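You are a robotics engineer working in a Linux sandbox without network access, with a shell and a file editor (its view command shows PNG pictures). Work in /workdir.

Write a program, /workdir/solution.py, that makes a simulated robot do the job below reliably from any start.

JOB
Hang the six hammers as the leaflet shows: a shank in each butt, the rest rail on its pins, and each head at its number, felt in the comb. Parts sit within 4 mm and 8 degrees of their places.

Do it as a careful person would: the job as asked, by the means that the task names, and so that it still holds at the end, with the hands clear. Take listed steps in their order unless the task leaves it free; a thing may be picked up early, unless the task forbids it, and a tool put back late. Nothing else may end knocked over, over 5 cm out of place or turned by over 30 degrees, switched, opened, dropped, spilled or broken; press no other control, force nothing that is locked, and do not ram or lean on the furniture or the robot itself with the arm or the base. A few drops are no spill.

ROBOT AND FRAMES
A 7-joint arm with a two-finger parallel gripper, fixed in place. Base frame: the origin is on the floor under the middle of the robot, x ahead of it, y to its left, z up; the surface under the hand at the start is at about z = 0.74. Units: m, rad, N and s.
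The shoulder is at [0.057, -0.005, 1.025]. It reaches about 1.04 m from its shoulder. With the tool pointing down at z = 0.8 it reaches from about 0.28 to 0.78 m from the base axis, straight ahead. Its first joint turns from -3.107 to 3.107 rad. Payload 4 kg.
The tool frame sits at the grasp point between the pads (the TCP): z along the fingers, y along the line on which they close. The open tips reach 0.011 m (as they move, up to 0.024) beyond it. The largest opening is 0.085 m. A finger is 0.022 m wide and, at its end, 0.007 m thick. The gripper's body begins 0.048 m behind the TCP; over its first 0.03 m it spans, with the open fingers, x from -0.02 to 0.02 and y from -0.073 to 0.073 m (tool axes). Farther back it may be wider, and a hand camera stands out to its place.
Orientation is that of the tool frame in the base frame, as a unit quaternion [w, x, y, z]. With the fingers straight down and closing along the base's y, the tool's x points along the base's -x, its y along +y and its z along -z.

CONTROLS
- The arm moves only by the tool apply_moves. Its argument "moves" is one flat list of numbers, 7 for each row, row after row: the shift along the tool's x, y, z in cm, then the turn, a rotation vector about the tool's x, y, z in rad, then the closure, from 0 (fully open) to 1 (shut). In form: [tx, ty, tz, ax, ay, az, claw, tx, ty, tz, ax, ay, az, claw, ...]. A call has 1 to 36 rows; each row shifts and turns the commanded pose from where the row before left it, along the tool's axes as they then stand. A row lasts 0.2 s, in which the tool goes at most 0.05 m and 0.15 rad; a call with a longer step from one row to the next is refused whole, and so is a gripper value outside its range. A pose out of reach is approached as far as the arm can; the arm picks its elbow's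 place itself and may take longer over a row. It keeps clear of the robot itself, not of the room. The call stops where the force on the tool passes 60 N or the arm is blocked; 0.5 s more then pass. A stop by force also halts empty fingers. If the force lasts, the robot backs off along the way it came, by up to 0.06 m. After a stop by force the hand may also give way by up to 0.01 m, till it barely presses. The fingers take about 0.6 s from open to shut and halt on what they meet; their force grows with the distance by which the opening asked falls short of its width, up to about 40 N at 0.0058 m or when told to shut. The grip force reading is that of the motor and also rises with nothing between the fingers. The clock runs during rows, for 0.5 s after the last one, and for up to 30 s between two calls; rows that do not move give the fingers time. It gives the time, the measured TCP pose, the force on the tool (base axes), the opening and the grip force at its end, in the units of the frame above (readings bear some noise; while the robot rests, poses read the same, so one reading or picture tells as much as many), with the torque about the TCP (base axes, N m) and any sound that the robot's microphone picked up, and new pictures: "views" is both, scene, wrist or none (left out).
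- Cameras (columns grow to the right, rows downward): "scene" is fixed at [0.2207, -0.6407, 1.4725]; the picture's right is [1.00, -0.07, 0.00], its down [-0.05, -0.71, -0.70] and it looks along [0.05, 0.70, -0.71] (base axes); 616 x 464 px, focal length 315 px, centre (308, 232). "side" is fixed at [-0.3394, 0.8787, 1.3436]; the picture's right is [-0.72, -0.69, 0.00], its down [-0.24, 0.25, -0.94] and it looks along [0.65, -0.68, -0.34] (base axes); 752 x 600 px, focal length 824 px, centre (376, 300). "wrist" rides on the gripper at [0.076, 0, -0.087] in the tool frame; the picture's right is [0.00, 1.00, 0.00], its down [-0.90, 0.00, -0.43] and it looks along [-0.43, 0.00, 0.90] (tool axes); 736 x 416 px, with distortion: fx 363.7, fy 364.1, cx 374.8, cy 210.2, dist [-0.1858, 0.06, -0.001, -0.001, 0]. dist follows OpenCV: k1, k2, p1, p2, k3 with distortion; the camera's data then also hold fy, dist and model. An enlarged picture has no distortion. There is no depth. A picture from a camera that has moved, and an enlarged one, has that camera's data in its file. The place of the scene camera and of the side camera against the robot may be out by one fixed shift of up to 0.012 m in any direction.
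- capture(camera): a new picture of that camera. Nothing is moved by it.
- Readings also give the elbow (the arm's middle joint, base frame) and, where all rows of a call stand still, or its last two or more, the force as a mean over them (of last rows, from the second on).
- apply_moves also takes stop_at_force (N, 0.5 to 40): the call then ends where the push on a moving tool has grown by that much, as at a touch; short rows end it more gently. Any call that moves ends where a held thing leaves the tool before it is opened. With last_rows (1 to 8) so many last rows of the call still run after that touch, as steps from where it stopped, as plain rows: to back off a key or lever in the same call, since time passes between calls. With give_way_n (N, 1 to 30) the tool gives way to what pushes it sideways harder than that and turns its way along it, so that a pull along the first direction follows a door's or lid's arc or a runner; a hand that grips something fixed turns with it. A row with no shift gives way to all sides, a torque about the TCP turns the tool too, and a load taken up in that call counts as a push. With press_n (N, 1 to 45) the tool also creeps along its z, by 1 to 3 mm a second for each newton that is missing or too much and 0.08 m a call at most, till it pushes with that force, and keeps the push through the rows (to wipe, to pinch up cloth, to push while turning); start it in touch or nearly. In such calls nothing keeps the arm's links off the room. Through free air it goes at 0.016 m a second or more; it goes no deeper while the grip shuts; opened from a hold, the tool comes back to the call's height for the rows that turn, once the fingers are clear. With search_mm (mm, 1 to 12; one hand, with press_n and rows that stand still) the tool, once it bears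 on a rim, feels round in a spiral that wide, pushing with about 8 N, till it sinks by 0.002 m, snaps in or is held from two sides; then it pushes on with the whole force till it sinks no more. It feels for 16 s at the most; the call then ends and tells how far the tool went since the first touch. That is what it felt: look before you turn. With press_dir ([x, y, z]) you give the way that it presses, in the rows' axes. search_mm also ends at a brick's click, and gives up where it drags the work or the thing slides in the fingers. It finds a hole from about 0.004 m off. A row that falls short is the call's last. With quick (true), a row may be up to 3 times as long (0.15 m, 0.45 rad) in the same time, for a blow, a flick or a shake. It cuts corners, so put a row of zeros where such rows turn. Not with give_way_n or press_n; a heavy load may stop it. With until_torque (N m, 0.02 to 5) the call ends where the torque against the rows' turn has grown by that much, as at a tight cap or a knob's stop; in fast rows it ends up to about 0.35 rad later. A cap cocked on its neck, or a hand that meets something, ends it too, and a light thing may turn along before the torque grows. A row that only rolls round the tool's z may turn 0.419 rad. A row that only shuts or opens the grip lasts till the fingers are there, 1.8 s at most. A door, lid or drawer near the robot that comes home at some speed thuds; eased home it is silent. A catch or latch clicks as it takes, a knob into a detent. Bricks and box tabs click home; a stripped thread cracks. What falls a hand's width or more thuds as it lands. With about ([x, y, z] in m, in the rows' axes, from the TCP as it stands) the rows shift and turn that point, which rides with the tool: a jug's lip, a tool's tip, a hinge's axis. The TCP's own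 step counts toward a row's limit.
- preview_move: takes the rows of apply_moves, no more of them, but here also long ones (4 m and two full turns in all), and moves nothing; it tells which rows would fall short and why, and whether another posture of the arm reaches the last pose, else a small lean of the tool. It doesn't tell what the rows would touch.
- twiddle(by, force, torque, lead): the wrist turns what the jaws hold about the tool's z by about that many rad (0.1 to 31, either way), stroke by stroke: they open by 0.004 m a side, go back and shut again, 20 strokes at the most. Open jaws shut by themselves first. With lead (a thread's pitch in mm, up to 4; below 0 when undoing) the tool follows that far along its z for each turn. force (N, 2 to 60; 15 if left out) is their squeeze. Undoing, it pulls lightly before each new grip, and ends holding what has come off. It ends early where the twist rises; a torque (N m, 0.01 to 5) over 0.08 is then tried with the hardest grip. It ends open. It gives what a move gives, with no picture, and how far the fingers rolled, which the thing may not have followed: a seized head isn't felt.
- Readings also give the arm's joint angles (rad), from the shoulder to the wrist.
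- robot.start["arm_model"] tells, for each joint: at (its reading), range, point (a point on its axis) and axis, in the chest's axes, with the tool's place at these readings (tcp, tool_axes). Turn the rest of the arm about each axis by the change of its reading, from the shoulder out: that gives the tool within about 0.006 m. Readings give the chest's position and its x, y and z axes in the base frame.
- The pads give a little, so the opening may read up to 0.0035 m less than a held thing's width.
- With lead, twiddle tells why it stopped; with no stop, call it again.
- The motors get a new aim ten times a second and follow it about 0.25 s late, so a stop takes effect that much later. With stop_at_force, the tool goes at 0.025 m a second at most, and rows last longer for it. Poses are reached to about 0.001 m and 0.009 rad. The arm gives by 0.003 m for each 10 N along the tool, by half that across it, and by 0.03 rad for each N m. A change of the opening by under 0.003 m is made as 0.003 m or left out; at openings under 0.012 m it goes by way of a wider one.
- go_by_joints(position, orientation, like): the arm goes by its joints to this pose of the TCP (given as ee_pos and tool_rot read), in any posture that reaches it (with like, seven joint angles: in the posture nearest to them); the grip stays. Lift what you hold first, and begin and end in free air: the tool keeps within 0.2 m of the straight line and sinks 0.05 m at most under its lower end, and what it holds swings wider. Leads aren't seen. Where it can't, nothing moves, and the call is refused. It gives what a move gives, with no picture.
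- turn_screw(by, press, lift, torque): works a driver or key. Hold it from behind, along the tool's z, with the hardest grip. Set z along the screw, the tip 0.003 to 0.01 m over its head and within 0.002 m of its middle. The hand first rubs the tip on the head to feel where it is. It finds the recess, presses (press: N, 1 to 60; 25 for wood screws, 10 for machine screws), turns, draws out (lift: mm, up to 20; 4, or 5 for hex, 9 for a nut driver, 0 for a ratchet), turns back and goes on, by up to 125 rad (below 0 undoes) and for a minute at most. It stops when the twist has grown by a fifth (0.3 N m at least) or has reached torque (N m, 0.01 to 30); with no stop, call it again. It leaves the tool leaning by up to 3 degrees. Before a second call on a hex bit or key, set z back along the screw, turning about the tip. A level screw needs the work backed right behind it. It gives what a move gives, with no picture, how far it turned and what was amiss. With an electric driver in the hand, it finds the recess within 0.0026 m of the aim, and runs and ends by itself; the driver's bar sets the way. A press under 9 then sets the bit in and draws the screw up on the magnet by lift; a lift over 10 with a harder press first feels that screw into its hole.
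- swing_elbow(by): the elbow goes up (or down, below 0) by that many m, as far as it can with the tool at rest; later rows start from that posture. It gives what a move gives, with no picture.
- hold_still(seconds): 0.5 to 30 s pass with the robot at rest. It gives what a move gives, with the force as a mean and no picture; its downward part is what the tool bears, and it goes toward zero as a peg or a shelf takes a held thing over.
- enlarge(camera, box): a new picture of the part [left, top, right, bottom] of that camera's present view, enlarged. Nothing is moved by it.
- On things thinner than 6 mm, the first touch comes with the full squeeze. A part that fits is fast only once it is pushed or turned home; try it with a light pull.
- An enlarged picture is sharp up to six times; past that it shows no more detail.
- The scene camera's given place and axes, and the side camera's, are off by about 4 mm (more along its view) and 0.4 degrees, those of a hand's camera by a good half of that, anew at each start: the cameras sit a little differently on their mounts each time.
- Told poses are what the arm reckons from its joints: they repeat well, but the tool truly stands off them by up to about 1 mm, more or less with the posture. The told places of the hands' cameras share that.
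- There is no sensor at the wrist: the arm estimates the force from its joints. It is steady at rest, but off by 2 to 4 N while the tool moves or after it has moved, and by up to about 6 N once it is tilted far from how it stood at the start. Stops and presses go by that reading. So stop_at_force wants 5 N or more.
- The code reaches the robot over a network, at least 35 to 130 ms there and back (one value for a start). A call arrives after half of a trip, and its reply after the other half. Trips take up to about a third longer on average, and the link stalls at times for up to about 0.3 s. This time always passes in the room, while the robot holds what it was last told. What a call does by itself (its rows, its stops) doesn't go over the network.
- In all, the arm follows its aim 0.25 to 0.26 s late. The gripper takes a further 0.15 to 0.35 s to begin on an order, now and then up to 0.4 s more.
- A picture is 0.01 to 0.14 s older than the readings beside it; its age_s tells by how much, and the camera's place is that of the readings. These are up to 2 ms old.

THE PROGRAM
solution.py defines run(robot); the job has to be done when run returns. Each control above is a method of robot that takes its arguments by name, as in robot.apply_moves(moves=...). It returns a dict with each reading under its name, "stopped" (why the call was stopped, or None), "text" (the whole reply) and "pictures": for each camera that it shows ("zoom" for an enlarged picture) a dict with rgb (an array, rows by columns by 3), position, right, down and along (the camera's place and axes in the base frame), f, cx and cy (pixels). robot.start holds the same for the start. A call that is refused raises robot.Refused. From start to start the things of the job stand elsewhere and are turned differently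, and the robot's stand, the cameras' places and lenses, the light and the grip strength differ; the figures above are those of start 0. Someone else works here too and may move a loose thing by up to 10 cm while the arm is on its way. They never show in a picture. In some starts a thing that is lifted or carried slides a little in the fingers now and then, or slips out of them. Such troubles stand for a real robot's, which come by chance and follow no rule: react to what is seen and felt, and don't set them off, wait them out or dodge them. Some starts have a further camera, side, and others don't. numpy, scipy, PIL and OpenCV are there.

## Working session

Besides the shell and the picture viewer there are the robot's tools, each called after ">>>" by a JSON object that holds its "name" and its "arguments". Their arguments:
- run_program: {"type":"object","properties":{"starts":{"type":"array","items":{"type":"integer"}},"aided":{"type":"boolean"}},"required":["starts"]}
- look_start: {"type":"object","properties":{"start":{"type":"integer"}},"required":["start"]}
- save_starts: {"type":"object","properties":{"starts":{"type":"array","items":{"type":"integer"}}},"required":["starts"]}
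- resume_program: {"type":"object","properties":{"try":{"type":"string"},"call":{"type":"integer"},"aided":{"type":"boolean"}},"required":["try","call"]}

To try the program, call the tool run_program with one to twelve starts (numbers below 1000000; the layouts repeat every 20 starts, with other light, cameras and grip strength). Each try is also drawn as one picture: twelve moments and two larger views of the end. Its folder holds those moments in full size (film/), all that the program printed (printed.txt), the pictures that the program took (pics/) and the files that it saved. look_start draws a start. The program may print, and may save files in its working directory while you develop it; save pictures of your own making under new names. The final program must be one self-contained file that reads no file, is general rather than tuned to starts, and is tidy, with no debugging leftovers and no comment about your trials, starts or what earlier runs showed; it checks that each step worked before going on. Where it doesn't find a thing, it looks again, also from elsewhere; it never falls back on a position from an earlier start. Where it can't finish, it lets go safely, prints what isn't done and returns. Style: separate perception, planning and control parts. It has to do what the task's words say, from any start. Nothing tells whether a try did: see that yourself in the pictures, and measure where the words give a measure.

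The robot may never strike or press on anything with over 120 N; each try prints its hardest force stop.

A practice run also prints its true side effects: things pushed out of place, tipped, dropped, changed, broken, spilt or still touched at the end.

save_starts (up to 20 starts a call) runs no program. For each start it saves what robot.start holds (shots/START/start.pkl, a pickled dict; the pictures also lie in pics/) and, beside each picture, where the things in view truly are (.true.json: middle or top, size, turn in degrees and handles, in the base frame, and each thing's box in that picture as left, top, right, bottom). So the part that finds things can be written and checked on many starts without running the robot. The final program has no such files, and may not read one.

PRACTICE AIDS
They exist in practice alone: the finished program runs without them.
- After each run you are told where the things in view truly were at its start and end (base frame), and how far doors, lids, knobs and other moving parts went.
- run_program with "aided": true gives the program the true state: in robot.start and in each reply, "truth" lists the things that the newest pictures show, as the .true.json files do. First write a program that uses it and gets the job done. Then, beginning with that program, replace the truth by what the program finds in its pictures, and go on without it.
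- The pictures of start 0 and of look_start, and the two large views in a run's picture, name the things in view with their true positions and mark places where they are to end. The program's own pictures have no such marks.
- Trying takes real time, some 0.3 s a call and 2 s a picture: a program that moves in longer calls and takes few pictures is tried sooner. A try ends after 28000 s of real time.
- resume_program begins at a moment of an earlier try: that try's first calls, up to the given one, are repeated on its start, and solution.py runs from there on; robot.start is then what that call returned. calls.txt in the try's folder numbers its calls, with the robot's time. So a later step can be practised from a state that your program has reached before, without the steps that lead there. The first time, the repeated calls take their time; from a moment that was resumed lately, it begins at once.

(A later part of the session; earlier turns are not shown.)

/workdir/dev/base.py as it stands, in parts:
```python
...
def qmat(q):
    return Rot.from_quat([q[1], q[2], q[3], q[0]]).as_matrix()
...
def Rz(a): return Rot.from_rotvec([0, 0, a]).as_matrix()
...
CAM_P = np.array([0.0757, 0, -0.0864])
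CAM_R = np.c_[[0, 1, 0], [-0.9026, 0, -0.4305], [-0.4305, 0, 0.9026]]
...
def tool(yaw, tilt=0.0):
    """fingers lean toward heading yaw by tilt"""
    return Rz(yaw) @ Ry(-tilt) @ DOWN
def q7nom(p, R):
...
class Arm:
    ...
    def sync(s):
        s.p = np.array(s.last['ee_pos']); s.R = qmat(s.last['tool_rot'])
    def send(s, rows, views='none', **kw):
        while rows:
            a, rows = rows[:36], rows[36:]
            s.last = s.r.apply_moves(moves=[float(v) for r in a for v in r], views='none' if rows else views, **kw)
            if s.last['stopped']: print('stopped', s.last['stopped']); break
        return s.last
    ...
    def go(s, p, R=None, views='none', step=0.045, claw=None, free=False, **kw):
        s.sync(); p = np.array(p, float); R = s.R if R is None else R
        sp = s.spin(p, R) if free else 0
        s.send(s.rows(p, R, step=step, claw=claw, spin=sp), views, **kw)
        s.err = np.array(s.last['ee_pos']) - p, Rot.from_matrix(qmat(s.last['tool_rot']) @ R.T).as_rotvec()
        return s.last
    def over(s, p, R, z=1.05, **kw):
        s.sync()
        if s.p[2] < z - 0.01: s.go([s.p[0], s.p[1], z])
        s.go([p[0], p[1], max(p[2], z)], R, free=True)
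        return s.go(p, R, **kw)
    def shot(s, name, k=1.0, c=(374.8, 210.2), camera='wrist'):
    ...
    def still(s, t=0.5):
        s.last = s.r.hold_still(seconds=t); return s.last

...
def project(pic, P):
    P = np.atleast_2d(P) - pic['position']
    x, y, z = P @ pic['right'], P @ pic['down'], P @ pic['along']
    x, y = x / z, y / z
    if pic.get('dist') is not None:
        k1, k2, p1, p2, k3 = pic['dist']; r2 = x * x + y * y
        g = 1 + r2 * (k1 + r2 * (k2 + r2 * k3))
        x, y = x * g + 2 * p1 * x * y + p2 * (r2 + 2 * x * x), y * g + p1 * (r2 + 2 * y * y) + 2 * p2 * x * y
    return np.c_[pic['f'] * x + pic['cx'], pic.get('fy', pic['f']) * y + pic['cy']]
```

```bash
cd /workdir; cat runs/005_start0/printed.txt
```

```text
jig 194 65 err [0.303  0.3087 0.1745] [0.303  0.3087 0.1745] [ 0.0011 -0.0005  0.0024] q7 -2.896 0.246 [-2.9873  0.5952] [ 0.076   0.0002 -0.0861] [-0.4318  0.0009  0.9019]
jig 194 40 err [0.3817 0.0239 0.0068] [0.2817 0.3239 0.5068] [ 0.0026  0.0079 -0.0056] q7 -2.726 0.251 [-2.7397  0.3838] [ 0.0761  0.     -0.0865] [-0.4297  0.0033  0.903 ]
jig 194 82 err [-1.2325 -0.3802 10.2834] [-1.1325 -0.4802  9.9834] [ 0.0059 -0.0218  0.0005] q7 -2.922 0.325 [-3.0124  0.7158] [ 0.0759  0.0003 -0.0865] [-0.4308  0.0011  0.9025]
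jig 150 55 err [-0.3882  0.5214 -1.0007] [-0.5882  0.8214 -0.5007] [-0.0009  0.0024  0.0038] q7 1.923 -0.916 [2.2654 0.542 ] [ 0.0761 -0.0001 -0.0866] [-0.4299  0.0012  0.9029]
jig 104 65 err [ 0.4087 -0.103   0.6745] [ 0.3087 -0.103   0.3745] [ 0.0019 -0.0051 -0.0034] q7 1.337 -0.686 [1.5963 0.6423] [ 0.0761 -0.0003 -0.0861] [-0.4301 -0.0001  0.9028]
jig 104 30 err [ 0.392   0.5092 -0.2743] [0.292  0.8092 0.1257] [-0.0021 -0.0044  0.0004] q7 0.902 -0.461 [1.0509 0.6622] [ 0.0763 -0.0004 -0.0867] [-0.4291  0.0023  0.9032]
jig 60 70 err [-0.467  -0.4734 -0.0511] [-0.667  -1.6734  0.0489] [-0.0014  0.0028 -0.0034] q7 0.717 -0.571 [0.9417 0.6371] [ 0.0753 -0.0002 -0.0866] [-0.4283 -0.0009  0.9036]
jig -40 75 err [-0.2218  0.3852 -0.8303] [-0.0218  0.2852 -0.3303] [ 0.0052  0.0066 -0.0006] q7 -0.93 -0.129 [-0.8879  0.6115] [ 0.0754  0.0002 -0.0868] [-0.4317 -0.0017  0.9019]
jig 284 65 err [-0.0087  0.303   0.0745] [-0.0087  0.403   0.0745] [0.     0.0011 0.0038] q7 -1.321 -0.01 [-1.3248  0.6567] [ 0.0757  0.0003 -0.0866] [-0.4321 -0.0003  0.9019]
jig 284 30 err [-6.592  18.2908 28.3257] [-6.892  18.0908 28.5257] [-0.0715 -0.0282 -0.0097] q7 -1.183 -0.576 [-1.0622  0.743 ] [ 0.076   0.0003 -0.0868] [-0.4306 -0.0001  0.9025]
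jig 240 55 err [-0.1214  0.5118 -0.4007] [-0.0214  0.4118 -0.0007] [-0.0018  0.0052  0.0016] q7 -2.068 -0.426 [-1.9047  0.5747] [ 0.0758  0.0002 -0.0864] [-0.4312  0.0027  0.9023]
jigL 194 70 err [ 0.0021  0.4809 -0.0726] [-0.1979  0.3809 -0.0726] [0.0015 0.003  0.0025] q7 -3.016 0.297 [3.1339 0.6163] [ 0.0763  0.0003 -0.0861] [-0.4311  0.0011  0.9023]
jigR 194 70 err [-0.1054  0.4282  0.7274] [-0.7054  0.0282 -0.3726] [-0.0071  0.0039 -0.0053] q7 -2.738 0.351 [-2.8774  0.6356] [ 0.0757  0.0003 -0.0866] [-0.4309  0.0012  0.9023]
hole 194 82 err [0.6147 0.1629 0.6022] [ 0.3147 -0.1371 -0.0978] [-0.0003 -0.006  -0.0006] q7 -3.0 0.07 [-3.0243  0.6921] [ 0.0756  0.0001 -0.0865] [-0.4304  0.0025  0.9027]
hole 194 55 err [ 0.3222 -0.3975  0.2145] [ 0.1222 -0.2975  0.2145] [ 0.0001 -0.0016 -0.0009] q7 -2.916 0.068 [-2.9557  0.5074] [ 0.076   0.0002 -0.0865] [-0.4306  0.0023  0.9026]
rack 177 88 err [-0.3105 -0.5264 -0.729 ] [-0.3105 -0.6264 -0.629 ] [-0.0085  0.0053  0.001 ] q7 -2.937 0.562 [3.0762 0.5308] [ 0.0756 -0.0001 -0.0866] [-0.4297  0.0031  0.9029]
rack 177 55 err [-0.6037 -0.7508  0.0315] [-0.3037 -0.7508  0.3315] [ 0.0007  0.0015 -0.0038] q7 2.95 -0.051 [2.9497 0.3122] [ 0.076  -0.0001 -0.0867] [-0.4293  0.0025  0.9032]
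rack 267 35 err [-1.1571 -1.476   0.1264] [-1.0571 -1.476   0.5264] [0.0032 0.0012 0.003 ] q7 -0.546 0.33 [-0.6955  0.4273] [ 0.0758  0.0004 -0.0865] [-0.4319  0.0014  0.9019]
rack 100 55 err [ 0.3388 -0.6866 -0.8261] [ 0.3388 -0.6866 -0.5261] [ 0.0037  0.0005 -0.0012] q7 1.136 -0.272 [1.2086 0.4293] [ 0.0762 -0.0003 -0.0864] [-0.4298  0.0019  0.9029]
rack 220 60 err [-0.8492  0.7812 -0.3134] [-0.7492  0.7812 -0.2134] [-0.0034  0.0006  0.0048] q7 -2.281 0.089 [-2.3103  0.3601] [ 0.0763  0.0002 -0.0864] [-0.4319  0.0016  0.902 ]
head 267 25 err [-0.7468 -0.9009 -0.4083] [-0.5468 -0.9009 -0.0083] [ 0.0019 -0.0011  0.0009] q7 -0.45 0.075 [-0.4966  0.4694] [ 0.0759  0.0005 -0.0866] [-0.4314  0.0027  0.9021]
rail 266 88 err [0.3691 0.1175 0.271 ] [ 0.0691 -0.0825  0.171 ] [-0.0033 -0.0018  0.0052] q7 -1.562 0.284 [-1.7195  0.585 ] [ 0.0754  0.     -0.0866] [-0.4321  0.001   0.9017]
rail 266 50 err [-0.2118  0.514   1.4815] [-0.1118  0.314   1.2815] [ 0.0026  0.0088 -0.0003] q7 -1.107 -0.29 [-0.9883  0.6756] [ 0.0756  0.0004 -0.0865] [-0.4309  0.0011  0.9024]
rail 176 70 err [-1.6118  0.1142  0.6335] [-1.7118  0.3142  0.3335] [-0.0051  0.0043  0.002 ] q7 -2.826 -0.007 [-2.8212  0.6322] [ 0.0757  0.0001 -0.0865] [-0.4299  0.0018  0.9029]
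railhole 176 88 err [-5.0195  0.4013 -1.5716] [-5.0195  0.4013 -1.4716] [ 0.0056  0.0194 -0.0048] q7 -2.812 0.094 [-2.8592  0.6354] [ 0.0757  0.0001 -0.0862] [-0.429   0.0017  0.9033]
railhole 176 50 err [ 0.1285 -1.7495 -0.1954] [-0.0715 -1.0495 -0.2954] [-0.0013  0.0002  0.0011] q7 -2.309 0.03 [-2.3517  0.413 ] [ 0.0763  0.     -0.0865] [-0.4304  0.0014  0.9027]
stand 185 85 err [ 0.1108  0.4562 -0.0102] [0.1108 0.4562 0.2898] [ 0.0031  0.0006 -0.0024] q7 2.138 -1.176 [2.7783 0.5423] [ 0.0758  0.0001 -0.0863] [-0.4302  0.0012  0.9028]
stand 185 50 err [-0.2761 -0.2674 -0.4185] [-0.0761 -0.2674 -0.4185] [-0.0016  0.0041  0.0033] q7 1.669 -1.21 [2.1037 0.3411] [ 0.0765  0.0002 -0.0866] [-0.4314  0.0019  0.9022]
stand 110 45 err [ 0.4462 -0.7926 -0.7165] [ 0.3462 -0.8926 -0.0165] [-0.0056 -0.0037  0.0049] q7 0.429 -0.778 [0.773  0.5268] [ 0.0762 -0.0004 -0.0865] [-0.4285  0.0021  0.9035]
stand 250 50 err [-0.4085 -0.1718 -0.5998] [-0.1085 -0.1718 -0.2998] [-0.0007  0.0027  0.0027] q7 -2.014 -0.168 [-2.004   0.3504] [ 0.076   0.0007 -0.0866] [-0.4322  0.001   0.9017]
```

```bash
cd /workdir; cat > dev/vm.py <<'E'
import sys, cv2, pickle, numpy as np
# usage: vm.py out cols scale files(pkl)...
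out, cols, sc = sys.argv[1], int(sys.argv[2]), float(sys.argv[3]); fs = sys.argv[4:]
ims=[]
for f in fs:
    im=pickle.load(open(f,'rb'))['rgb'][...,::-1]
    if im.shape[0]==416: im=im[::-1,::-1]
    k=min(736*sc/im.shape[1],416*sc/im.shape[0])
    im=cv2.resize(im.copy(),None,fx=k,fy=k,interpolation=cv2.INTER_AREA if k<1 else cv2.INTER_CUBIC)
    o=np.zeros((int(416*sc)+1,int(736*sc)+1,3),np.uint8); o[:im.shape[0],:im.shape[1]]=im
    cv2.putText(o,f.split('/')[-1][:-4],(3,14),0,0.5,(0,255,255),1)
    ims.append(o)
while len(ims)%cols: ims.append(ims[0]*0)
cv2.imwrite(out,np.vstack([np.hstack(ims[i:i+cols]) for i in range(0,len(ims),cols)]))
E
ls runs/005_start0/; python3 dev/vm.py /tmp/a.png 2 1 runs/005_start0/v01[2-5]*.pkl runs/005_start0/v021*.pkl runs/005_start0/v02[2356]*.pkl runs/005_start0/v028*.pkl
```

```text
calls.txt
film
film.png
pics
printed.txt
solution.py
v001_jig.pkl
v002_jig.pkl
v003_jig.pkl
v004_jig.pkl
v005_jig.pkl
v006_jig.pkl
v007_jig.pkl
v008_jig.pkl
v009_jig.pkl
v010_jig.pkl
v011_jig.pkl
v012_jigL.pkl
v013_jigR.pkl
v014_hole.pkl
v015_hole.pkl
v016_rack.pkl
v017_rack.pkl
v018_rack.pkl
v019_rack.pkl
v020_rack.pkl
v021_head.pkl
v022_rail.pkl
v023_rail.pkl
v024_rail.pkl
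v025_railhole.pkl
v026_railhole.pkl
v027_stand.pkl
v028_stand.pkl
v029_stand.pkl
v030_stand.pkl
```

View /tmp/a.png

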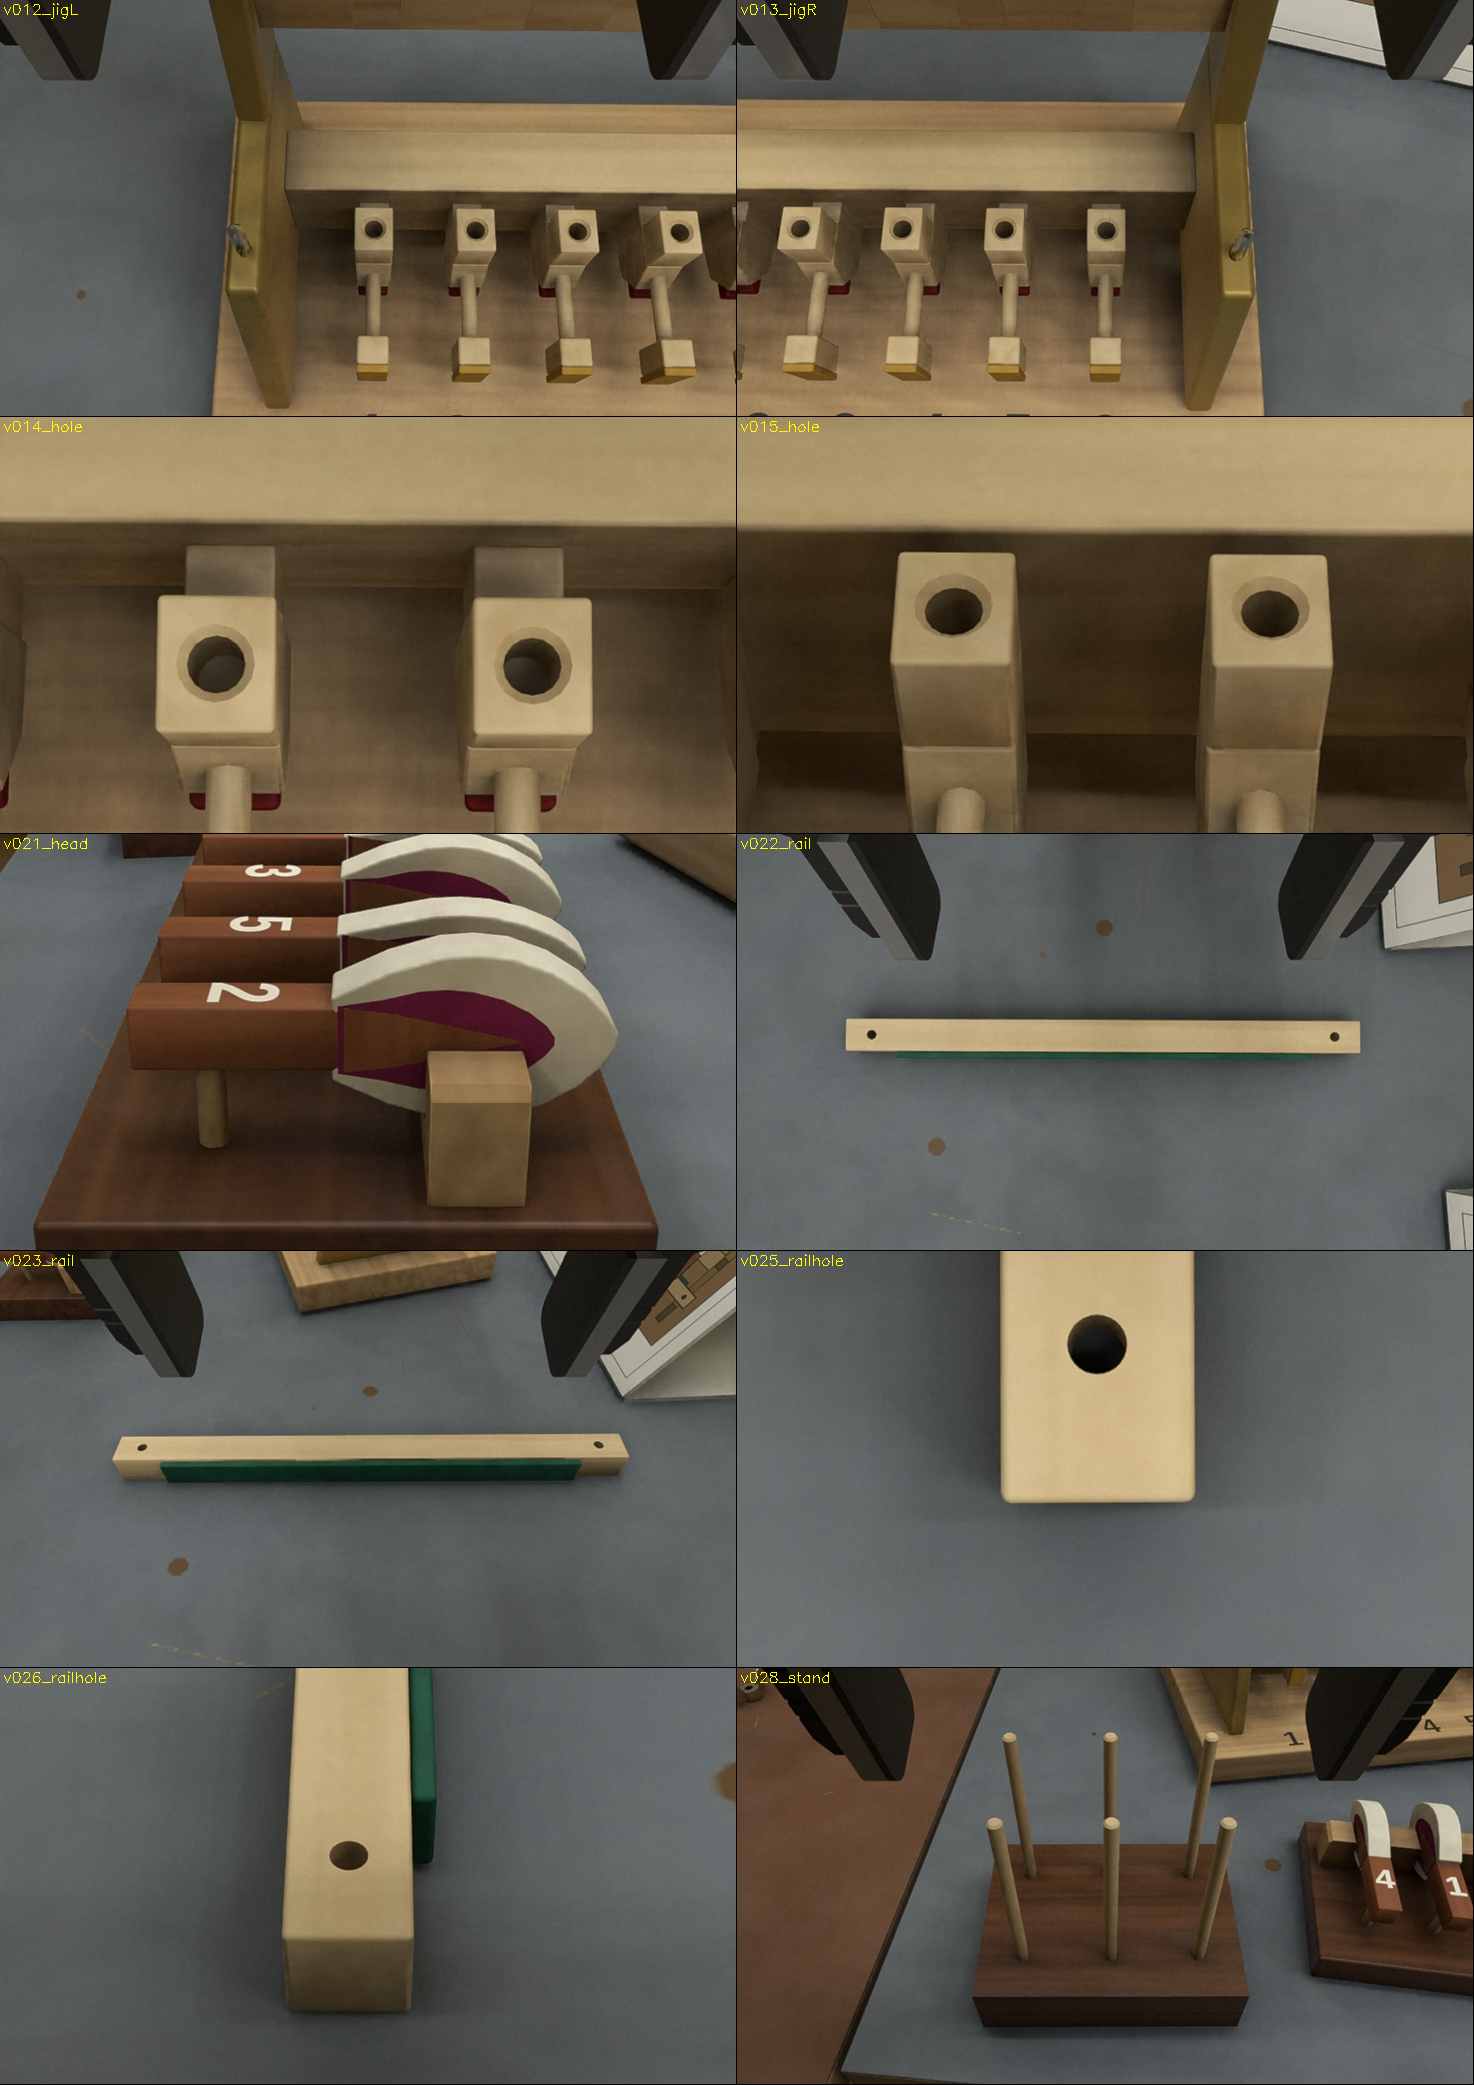

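```bash
cd /workdir; cat > dev/ba.py <<'E'
import sys, glob, pickle, numpy as np, cv2
sys.path.insert(0,'dev')
from base import *
from scipy.optimize import least_squares
from scipy.sparse import lil_matrix
V=[pickle.load(open(f,'rb')) for f in sorted(glob.glob(sys.argv[1]+'/v*.pkl'))]
sift=cv2.SIFT_create(contrastThreshold=0.01)
for v in V:
    g=cv2.cvtColor(v['rgb'],cv2.COLOR_RGB2GRAY)
    kp,d=sift.detectAndCompute(g,None)
    v['uv']=np.array([k.pt for k in kp])+0.25; v['d']=d; v['sz']=np.array([k.size for k in kp])
    v['C']=Rot.from_matrix(np.c_[v['right'],v['down'],v['along']]).as_matrix()
    r=np.c_[(v['uv']-[v['cx'],v['cy']])/v['f'],np.ones(len(kp))]@v['C'].T
    v['ray']=r/np.linalg.norm(r,axis=1,keepdims=True)
par={}
def find(a):
    while par.setdefault(a,a)!=a: a=par[a]
    return a
bf=cv2.BFMatcher()
for i in range(len(V)):
    for j in range(i):
        a,b=V[i],V[j]
        for m,n in bf.knnMatch(a['d'],b['d'],k=2):
            if m.distance>0.75*n.distance: continue
            r1,r2=a['ray'][m.queryIdx],b['ray'][m.trainIdx]
            t=np.linalg.lstsq(np.c_[r1,-r2],b['position']-a['position'],rcond=None)[0]
            p1,p2=a['position']+t[0]*r1,b['position']+t[1]*r2
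            if np.linalg.norm(p1-p2)<0.006 and t.min()>0.15 and 0.73<p1[2]<1.0 and r1@r2<0.99 and a['sz'][m.queryIdx]<20:
                par[find((i,m.queryIdx))]=find((j,m.trainIdx))
T={}
for a in list(par): T.setdefault(find(a),[]).append(a)
T=[t for t in T.values() if len({a for a,b in t})==len(t) and len(t)>=2]
print(len(T), np.bincount([a for t in T for a,b in t]))
def tri(t,P,C):
    A=np.zeros((3,3));b=np.zeros(3)
    for i,k in t:
        v=V[i]; r=C[i]@np.r_[(v['uv'][k]-[v['cx'],v['cy']])/v['f'],1]; r/=np.linalg.norm(r)
        M=np.eye(3)-np.outer(r,r);A+=M;b+=M@P[i]
    return np.linalg.solve(A,b)
I=np.array([a for t in T for a,b in t]); K=np.array([n for n,t in enumerate(T) for _ in t])
UV=np.array([V[a]['uv'][b] for t in T for a,b in t])
F=np.array([v['f'] for v in V]); CC=np.array([[v['cx'],v['cy']] for v in V])
for mode in ['cam','tool']:
  if mode=='cam':
    P0=np.array([v['position'] for v in V]); C0=np.array([v['C'] for v in V])
  else:
    P0=np.array([v['ee_pos']+qmat(v['tool_rot'])@CAM_P for v in V]); C0=np.array([qmat(v['tool_rot'])@Rot.from_matrix(CAM_R).as_matrix() for v in V])
  nv=len(V)
  def poses(x):
    e=x[6:6+6*nv].reshape(nv,6)
    return P0+C0@x[:3]*1e-3+e[:,:3]*1e-3, Rot.from_rotvec(e[:,3:]*1e-3).as_matrix()@C0@Rot.from_rotvec(x[3:6]*1e-3).as_matrix()
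  X0=np.array([tri(t,P0,C0) for t in T])
  def res(x):
    P,C=poses(x); X=x[6+6*nv:].reshape(-1,3)*1e-3
    c=np.einsum('nji,nj->ni',C[I],X[K]-P[I])
    r=(c[:,:2]/c[:,2:]*F[I,None]+CC[I]-UV)/0.5
    e=x[6:6+6*nv].reshape(nv,6)
    r=r/np.sqrt(np.sqrt(1+(r**2).sum(1,keepdims=True)/2))**1
    return np.r_[r.ravel(),(e/[.4,.4,.4,1,1,1]).ravel()]
  x=np.r_[np.zeros(6+6*nv),X0.ravel()*1e3]
  S=lil_matrix((2*len(I)+6*nv,len(x)),dtype=int)
  for n,(i,k) in enumerate(zip(I,K)):
    S[2*n:2*n+2,:6]=1;S[2*n:2*n+2,6+6*i:12+6*i]=1;S[2*n:2*n+2,6+6*nv+3*k:9+6*nv+3*k]=1
  for n in range(6*nv): S[2*len(I)+n,6+n]=1
  from scipy.optimize._numdiff import approx_derivative, group_columns
  import scipy.sparse as sp, scipy.sparse.linalg as spl
  S=S.tocsr(); G=group_columns(S)
  for it in range(40):
    r=res(x); J=sp.csr_matrix(approx_derivative(res,x,sparsity=(S,G),abs_step=1e-4,method='2-point'))
    w=np.ones(len(r)); w[:2*len(I)]=np.repeat(1/(1+(r[:2*len(I)].reshape(-1,2)**2).sum(1)/(4 if it>5 else 30)),2)
    W=sp.diags(w)
    x-=spl.spsolve((J.T@W@J+1e-4*sp.eye(len(x))).tocsc(),J.T@(w*r))*0.7
  r=res(x)
  print(mode,'handeye',x[:6],'med res',np.median(np.abs(r[:2*len(I)]))*.5)
  e=x[6:6+6*nv].reshape(nv,6); print('per view rms',np.sqrt((e**2).mean(0)))
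  if mode=='cam':
    print(e.round(2))
    P,C=poses(x)
    for v,p,c in zip(V,P,C): v['Pc']=p; v['Cc']=c
    X=x[6+6*nv:].reshape(-1,3)
    h,b=np.histogram(X[:,2],bins=np.arange(735,765,.5)); print([(b[i],h[i]) for i in np.nonzero(h>3)[0]])
pickle.dump([{k:v[k] for k in v if k not in('d','uv','ray','sz')} for v in V],open(sys.argv[2],'wb'))
E
time python3 dev/ba.py runs/005_start0 /tmp/V0.pkl
```

```text
1277 [281 218 198 253 346 233 208 224 336 163 294  36  40  20  15 104 142  63 156 146  20   8  21  21   2   2  56  54  48  39]
cam handeye [ 0.5476 -1.0347  0.9797  2.3661  1.0487  0.3281] med res 0.09514862966112636
per view rms [0.1104 0.1716 0.2634 0.3987 0.3802 0.3414]
[[ 0.07 -0.18  0.03 -0.38 -0.52 -0.02]
 [ 0.08 -0.22  0.19 -0.34 -0.57  0.29]
 [ 0.09 -0.06 -0.58 -0.09  0.01 -0.4 ]
 [-0.02  0.1   0.3  -0.03 -0.66  0.44]
 [ 0.03  0.03  0.23 -0.11 -0.76 -0.32]
 [-0.16  0.2   0.25  0.14 -0.13 -0.23]
 [ 0.11  0.03  0.11  0.11 -0.35 -0.17]
 [-0.01 -0.17 -0.34  0.14  0.07  0.06]
 [-0.06 -0.04 -0.45 -0.44  0.05  0.02]
 [ 0.06  0.37 -0.58 -0.99  0.43 -0.49]
 [-0.   -0.07 -0.06 -0.66 -0.46 -0.16]
 [ 0.15  0.05 -0.07 -0.18  0.07  0.06]
 [-0.25 -0.02 -0.09 -0.39  0.37  0.28]
 [-0.12 -0.28  0.16 -0.8   0.03 -0.07]
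 [ 0.23 -0.33 -0.2   0.01  0.1  -0.29]
 [-0.16 -0.07 -0.17 -0.59  0.19  0.3 ]
 [ 0.1   0.11  0.44  0.08 -0.74  0.64]
 [-0.1  -0.02 -0.22 -0.7   0.93  0.16]
 [-0.03  0.12  0.34 -0.13 -0.33  0.81]
 [ 0.13  0.01  0.19  0.44 -0.14  0.16]
 [-0.19 -0.05 -0.1  -0.12 -0.15 -0.53]
 [ 0.04  0.14  0.07  0.23 -0.13 -0.13]
 [ 0.1  -0.17  0.15  0.07 -0.28  0.04]
 [-0.08  0.12 -0.11  0.05  0.24  0.28]
 [-0.    0.18  0.03  0.24 -0.    0.01]
 [ 0.   -0.18 -0.03 -0.19  0.02 -0.13]
 [ 0.01  0.13 -0.21  0.28 -0.09 -0.07]
 [-0.06  0.43  0.29  0.71 -0.19  0.75]
 [ 0.14 -0.11  0.05  0.21  0.1  -0.49]
 [-0.07 -0.04  0.39  0.39 -0.48 -0.09]]
[(np.float64(737.0), np.int64(5)), (np.float64(737.5), np.int64(4)), (np.float64(738.5), np.int64(6)), (np.float64(739.0), np.int64(7)), (np.float64(739.5), np.int64(5)), (np.float64(740.0), np.int64(7)), (np.float64(741.0), np.int64(5)), (np.float64(743.0), np.int64(4)), (np.float64(745.0), np.int64(5)), (np.float64(751.0), np.int64(4)), (np.float64(751.5), np.int64(6)), (np.float64(752.5), np.int64(6)), (np.float64(753.5), np.int64(4)), (np.float64(755.5), np.int64(7)), (np.float64(757.5), np.int64(5)), (np.float64(760.5), np.int64(4)), (np.float64(761.5), np.int64(8)), (np.float64(762.0), np.int64(8)), (np.float64(762.5), np.int64(9)), (np.float64(763.0), np.int64(34)), (np.float64(763.5), np.int64(108)), (np.float64(764.0), np.int64(41))]
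tool handeye [ 0.7723 -0.6507  0.3633  2.6034  1.0799  0.1211] med res 0.09596458757536203
per view rms [0.1577 0.1771 0.2293 0.5714 0.4906 0.5184]
real	0m47.407s
user	0m45.634s
sys	0m2.492s
```

```bash
cd /workdir; cat > dev/ortho.py <<'E'
import sys, pickle, numpy as np, cv2
sys.path.insert(0,'dev')
from base import *
V=pickle.load(open('/tmp/V0.pkl','rb'))
def proj(v,P):
    c=(P-v['Pc'])@v['Cc']; return c[...,:2]/c[...,2:]*v['f']+[v['cx'],v['cy']]
def ortho(i,o,yaw,axes,w,ur,vr,s=4,grid=10):
    """mm; axes e.g. 'xy' plane, third coordinate w"""
    v=V[i-1]; ax=['xyz'.index(a) for a in axes]; k=3-sum(ax)
    u=np.arange(ur[0],ur[1],1/s); t=np.arange(vr[1],vr[0],-1/s)
    P=np.zeros((len(t),len(u),3)); P[...,ax[0]]=u[None]; P[...,ax[1]]=t[:,None]; P[...,k]=w
    uv=proj(v,P*1e-3@Rz(np.radians(yaw)).T+o).astype(np.float32)-0.5
    im=cv2.remap(v['rgb'][...,::-1],uv[...,0],uv[...,1],cv2.INTER_CUBIC)
    im=np.clip(im*1.3,0,255).astype(np.uint8); g=im.copy()
    for a in range(int(np.ceil(ur[0]/grid))*grid,int(ur[1]),grid):
        x=int(round((a-ur[0])*s)); cv2.line(g,(x,0),(x,9999),(255,255,0),1)
        if a%(2*grid)==0: cv2.putText(im,str(a),(x+1,im.shape[0]-3),0,.35,(0,255,255));cv2.putText(g,str(a),(x+1,im.shape[0]-3),0,.35,(0,255,255))
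    for a in range(int(np.ceil(vr[0]/grid))*grid,int(vr[1]),grid):
        y=int(round((vr[1]-a)*s)); cv2.line(g,(0,y),(9999,y),(255,255,0),1); cv2.putText(im,str(a),(1,y-1),0,.35,(0,255,255));cv2.putText(g,str(a),(1,y-1),0,.35,(0,255,255))
    return cv2.addWeighted(im,.75,g,.25,0)
def stack(ims,f='/tmp/a.png'):
    W=max(i.shape[1] for i in ims); cv2.imwrite(f,np.vstack([np.pad(i,((0,4),(0,W-i.shape[1]),(0,0))) for i in ims]))
def hs(ims):
    H=max(i.shape[0] for i in ims); return np.hstack([np.pad(i,((0,H-i.shape[0]),(0,4),(0,0))) for i in ims])
J=np.array([.609,.059,.74])
E
cat > /tmp/o.py <<'E'
exec(open('dev/ortho.py').read())
stack([ortho(3,J,-76,'xy',16,(-150,150),(-85,85)), hs([ortho(10,J,-76,'yz',120,(-85,85),(-5,185)),ortho(6,J,-76,'yz',-120,(-85,85),(-5,185))])])
E
python3 /tmp/o.py
```

```text
(no output)
```

View /tmp/a.png

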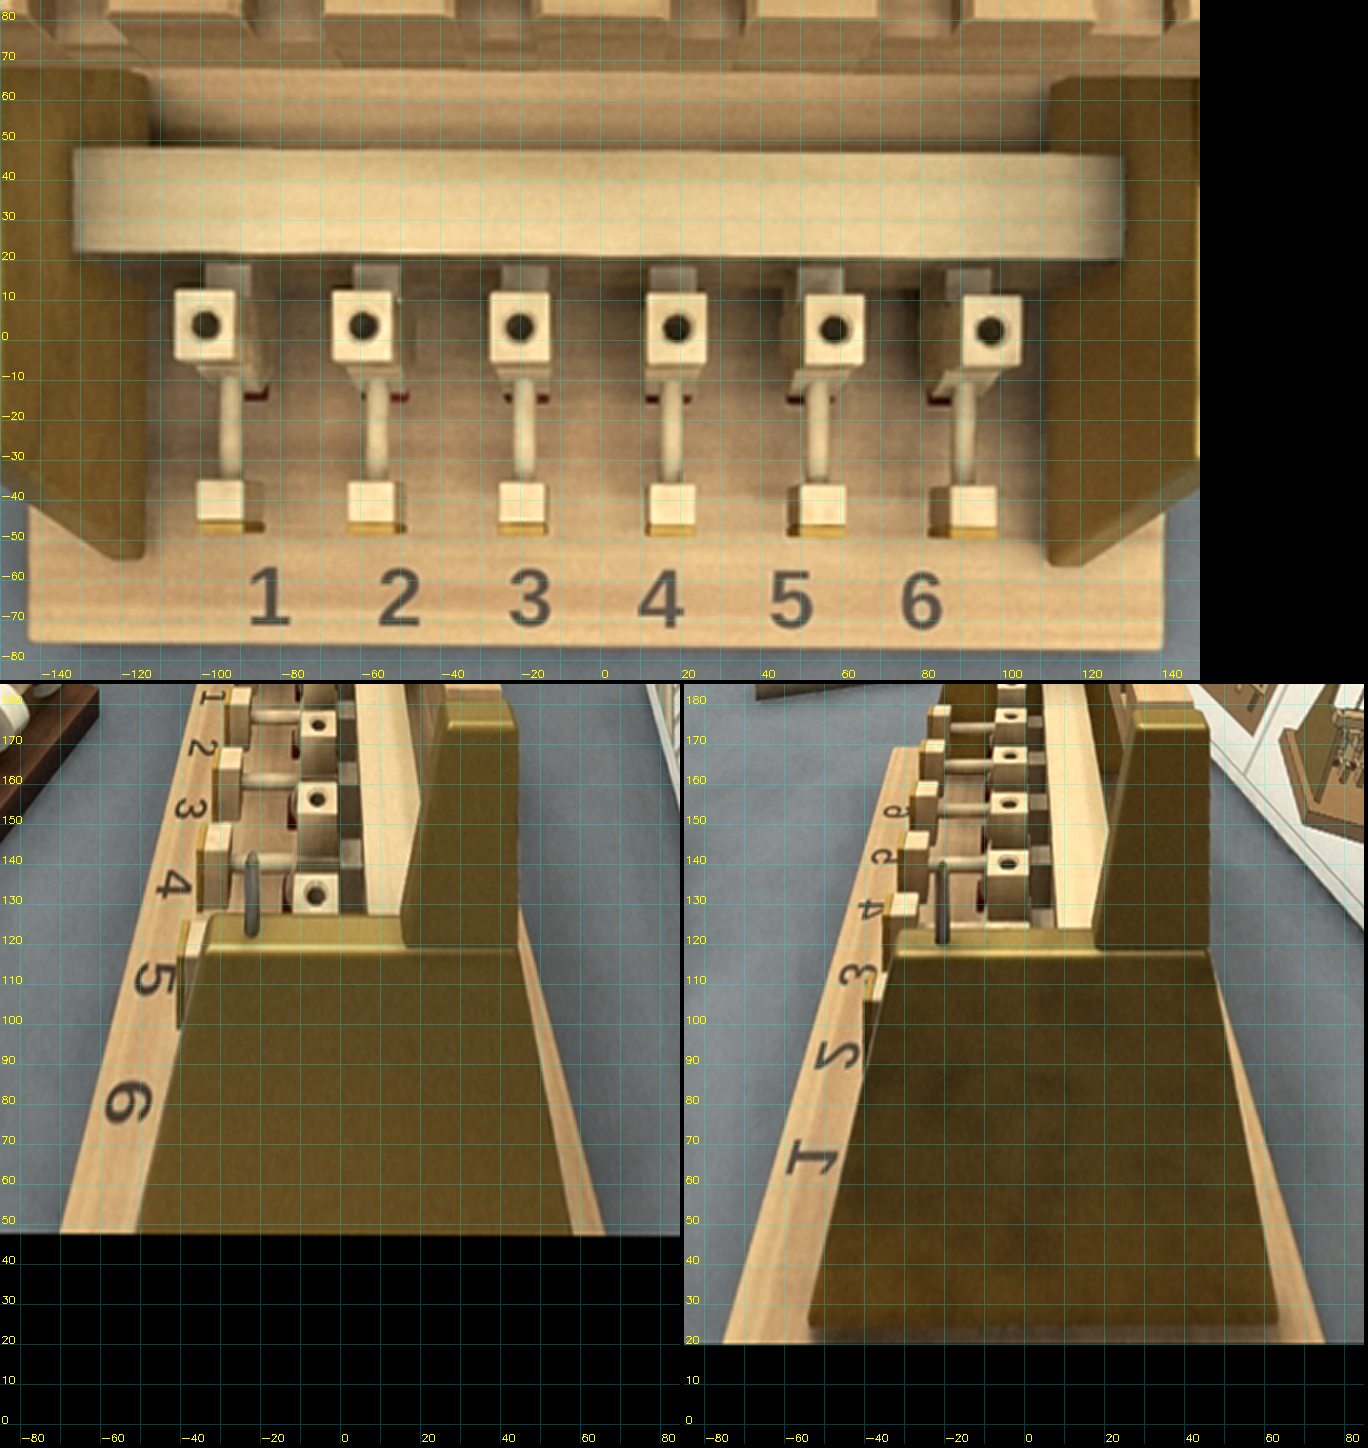

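```bash
cd /workdir; cat > dev/e4.py <<'E'
def run(robot):
    a = Arm(robot)
    a.over([0.55, -0.15, 0.95], tool(0.3)); a.still()
    p0 = np.array(a.last['ee_pos']); R0 = qmat(a.last['tool_rot'])
    def show(tag):
        r = a.last
        print(tag, (R0.T @ (np.array(r['ee_pos']) - p0) * 1e3).round(2), (Rot.from_matrix(R0.T @ qmat(r['tool_rot'])).as_rotvec() * 1e3).round(1), r['time_s'], r['ft_force'], r['opening'], r['finger_force'], r['joint angles'][2])
    for i in range(3): a.still(); show('still')
    for i in range(3): a.send([[0]*7]); show('zero')
    for i in range(6): a.send([[0.03,0,0,0,0,0,0]]); show('x+.3')
    for i in range(6): a.send([[-0.03,0,0,0,0,0,0]]); show('x-.3')
    for i in range(4): a.send([[0,0.05,0,0,0,0,0]]); show('y+.5')
    for i in range(4): a.send([[0,-0.05,0,0,0,0,0]]); show('y-.5')
    for i in range(4): a.send([[0,0,.5,0,0,0,0]]); show('z+5')
    a.send([[0,0,-2,0,0,0,0]]); show('z-20')
    a.send([[0,0,.2,0,0,0,0]]*10); show('z+20 slow')
    a.send([[0,0,-2,0,0,0,0]]); show('z-20')
    a.send([[0,0,2,0,0,0,0]], stop_at_force=6); show('z+20 force')
    a.send([[0,0,-2,0,0,0,0]]); show('z-20')
    for i in range(3): a.send([[0,0,0,0.003,0,0,0]]); show('rx+3')
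    for i in range(3): a.send([[0,0,0,0,0,0.003,0]]); show('rz+3')
    a.over([0.52, -0.12, 0.85], tool(0.3)); a.still()
    for c in [0.3, 0.5, 0.6, 0.7, 0.8, 0.9, 1.0]:
        a.claw = c; a.send([[0]*6+[c]]); show('claw %g' % c)
        if c in (0.5, 0.7, 0.8, 1.0): a.shot('claw', 1)
        if c in (0.7, 1.0):
            u = project(robot.start['pictures']['side'], np.array(a.last['ee_pos']) + [0, 0, .04])[0]; a.shot('side', 5, u, 'side')
    a.shot('claw', 3, (375, 330))
    a.go([0.52, -0.12, 0.95]); a.over([0.52, -0.12, 0.85], tool(0.3-1.1), z=.95)
    u = project(robot.start['pictures']['side'], np.array(a.last['ee_pos']) + [0, 0, .04])[0]; a.shot('side', 5, u, 'side')
    a.claw = .75; a.send([[0]*6+[.75]]); a.shot('side', 5, u, 'side')
    a.over([0.70, -0.15, 0.90], tool(-1.57), z=.95)
    for i in range(10):
        a.go([0.71 + i * 0.008, -0.15, 0.90], tool(-1.57)); print(q7nom(a.p, a.R)[1], a.err[0] * 1e3, a.err[1], a.last['joint angles'])
    print(robot.preview_move(moves=[0, -5, 0, 0, 0, 0, .75])); print(robot.preview_move(moves=[0, 5, 0, 0, 0, 0, .75]))
E
cat dev/base.py dev/e4.py > solution.py
```

```text
(no output)
```

>>> {"name": "run_program", "arguments": {"starts": [0]}}

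```text
start 0: the program ran to its end; ended at 85 s after 85 calls; force stops 0; side effects: none; picture: runs/006_start0/film.png
truly, at the start (base frame, m): hammer jig middle [0.609, 0.059, 0.828], turned -76.0 degrees; hammer shank middle [0.346, 0.266, 0.802], turned -85.0 degrees; felt hammer head middle [0.413, 0.067, 0.779], turned -93.0 degrees; hammer shank middle [0.394, 0.27, 0.802], turned -85.0 degrees; felt hammer head middle [0.407, -0.061, 0.779], turned -93.0 degrees; hammer shank middle [0.35, 0.226, 0.802], turned -85.0 degrees; felt hammer head middle [0.41, 0.003, 0.779], turned -93.0 degrees; hammer shank middle [0.398, 0.231, 0.802], turned -85.0 degrees; felt hammer head middle [0.415, 0.099, 0.779], turned -93.0 degrees; hammer shank middle [0.354, 0.186, 0.802], turned -85.0 degrees; felt hammer head middle [0.408, -0.029, 0.779], turned -93.0 degrees; hammer shank middle [0.402, 0.191, 0.802], turned -85.0 degrees; felt hammer head middle [0.412, 0.035, 0.779], turned -93.0 degrees; hammer rest rail middle [0.609, -0.236, 0.748], turned 176.0 degrees; head rack middle [0.407, 0.02, 0.761], turned -93.0 degrees; shank stand middle [0.374, 0.228, 0.755], turned -85.0 degrees
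truly, at the end (base frame, m): hammer jig middle [0.609, 0.059, 0.828], turned -76.0 degrees; hammer shank middle [0.346, 0.266, 0.802], turned -85.0 degrees; felt hammer head middle [0.413, 0.067, 0.779], turned -93.0 degrees; hammer shank middle [0.394, 0.27, 0.802], turned -85.0 degrees; felt hammer head middle [0.407, -0.061, 0.779], turned -93.0 degrees; hammer shank middle [0.35, 0.226, 0.802], turned -85.0 degrees; felt hammer head middle [0.41, 0.003, 0.779], turned -93.0 degrees; hammer shank middle [0.398, 0.231, 0.802], turned -85.0 degrees; felt hammer head middle [0.415, 0.099, 0.779], turned -93.0 degrees; hammer shank middle [0.354, 0.186, 0.802], turned -85.0 degrees; felt hammer head middle [0.408, -0.029, 0.779], turned -93.0 degrees; hammer shank middle [0.402, 0.191, 0.802], turned -85.0 degrees; felt hammer head middle [0.412, 0.035, 0.779], turned -93.0 degrees; hammer rest rail middle [0.609, -0.236, 0.748], turned 176.0 degrees; leaflet middle [0.858, 0.011, 0.873], turned -91.0 degrees; brass wing nut middle [0.595, -0.443, 0.822], turned -90.0 degrees
z+3 [-0.03  0.1  -0.2 ] [ 7.6  3.2 -0. ] 46.1 [-2.2, 0.3, -2.0] 0.0852 0.1 0.288
rz+3 [-0.03  0.1  -0.2 ] [ 7.6  3.2 -0. ] 46.8 [-2.1, 0.3, -2.0] 0.0852 0.1 0.288
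claw 0.3 [19.52 37.94 99.1 ] [-0.9  5.9  4. ] 52.6 [-1.6, 0.3, -0.2] 0.0593 0.1 0.262
claw 0.5 [19.52 37.94 99.1 ] [-0.9  5.9  4. ] 54.0 [-1.6, 0.2, -0.2] 0.042 0.0 0.262
claw 0.6 [19.52 37.94 99.1 ] [-0.9  5.9  4. ] 55.3 [-1.6, 0.2, -0.2] 0.0341 0.0 0.262
claw 0.7 [19.52 37.94 99.1 ] [-0.9  5.9  4. ] 56.4 [-1.6, 0.3, -0.2] 0.0252 0.0 0.262
claw 0.8 [19.52 37.94 99.1 ] [-0.9  5.9  4. ] 57.5 [-1.7, 0.3, -0.3] 0.0173 0.0 0.262
claw 0.9 [19.52 37.94 99.1 ] [-0.9  5.9  4. ] 58.8 [-1.6, 0.2, -0.3] 0.0084 0.1 0.262
claw 1 [19.52 37.94 99.1 ] [-0.9  5.9  4. ] 59.9 [-1.6, 0.3, -0.3] 0.0 29.0 0.262
0.6921273365501467 [ 0.  -0.1  0.8] [ 0.0028  0.0057 -0.0022] [-0.4, 1.082, -0.649, 0.661, 0.564, 1.517, 1.588]
0.6996458032461854 [ 0.  -0.2 -1. ] [-0.0099 -0.0014 -0.0036] [-0.382, 1.098, -0.641, 0.623, 0.571, 1.524, 1.593]
0.7071748369392111 [0.8 0.2 0.6] [ 0.0014 -0.0014  0.0063] [-0.363, 1.127, -0.641, 0.543, 0.569, 1.562, 1.627]
0.7147141036806256 [-0.6  1.  -0.2] [ 0.     -0.0028 -0.0036] [-0.342, 1.152, -0.634, 0.48, 0.571, 1.588, 1.634]
0.7222632830208109 [ 0.2 -0.9  0.6] [0.0014 0.0042 0.0049] [-0.304, 1.203, -0.623, 0.342, 0.576, 1.66, 1.684]
0.7298220673561467 [-0.5  0.6 -0.3] [ 0.     -0.0057 -0.0036] [-0.281, 1.229, -0.614, 0.272, 0.578, 1.682, 1.693]
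0.737390161312178 [-1.4 -0.4 -0.1] [ 0.0014 -0.0042 -0.0036] [-0.222, 1.312, -0.59, 0.038, 0.583, 1.792, 1.768]
0.7449672811607232 [-9.4 -0.4 -0.2] [ 0.     -0.0057 -0.0036] [-0.225, 1.307, -0.59, 0.056, 0.581, 1.784, 1.761]
0.7525531542688528 [-16.6   0.6  -1.1] [ 0.     -0.0057 -0.0036] [-0.22, 1.314, -0.588, 0.038, 0.583, 1.789, 1.766]
0.7601475185778086 [-23.8   0.9  -1.4] [ 0.     -0.0057 -0.0036] [-0.215, 1.321, -0.588, 0.021, 0.583, 1.796, 1.772]
{'stopped': None, 'text': 'every row is in reach', 'every row is in reach': '', 'pictures': {}}
{'stopped': None, 'text': 'would fall short: row 1 (row 1: joint 4 at its end (1 is at the shoulder); short by 0.049 m and 0.0 rad; no clear posture reaches the last pose from here; it does with the tool turned by [0.0, -0.524, 0.0] rad about the base axes)', 'would fall short': 'row 1 (row 1: joint 4 at its end (1 is at the shoulder); short by 0.049 m and 0.0 rad; no clear posture reaches the last pose from here; it does with the tool turned by [0.0, -0.524, 0.0] rad about the base axes)', 'pictures': {}}
```

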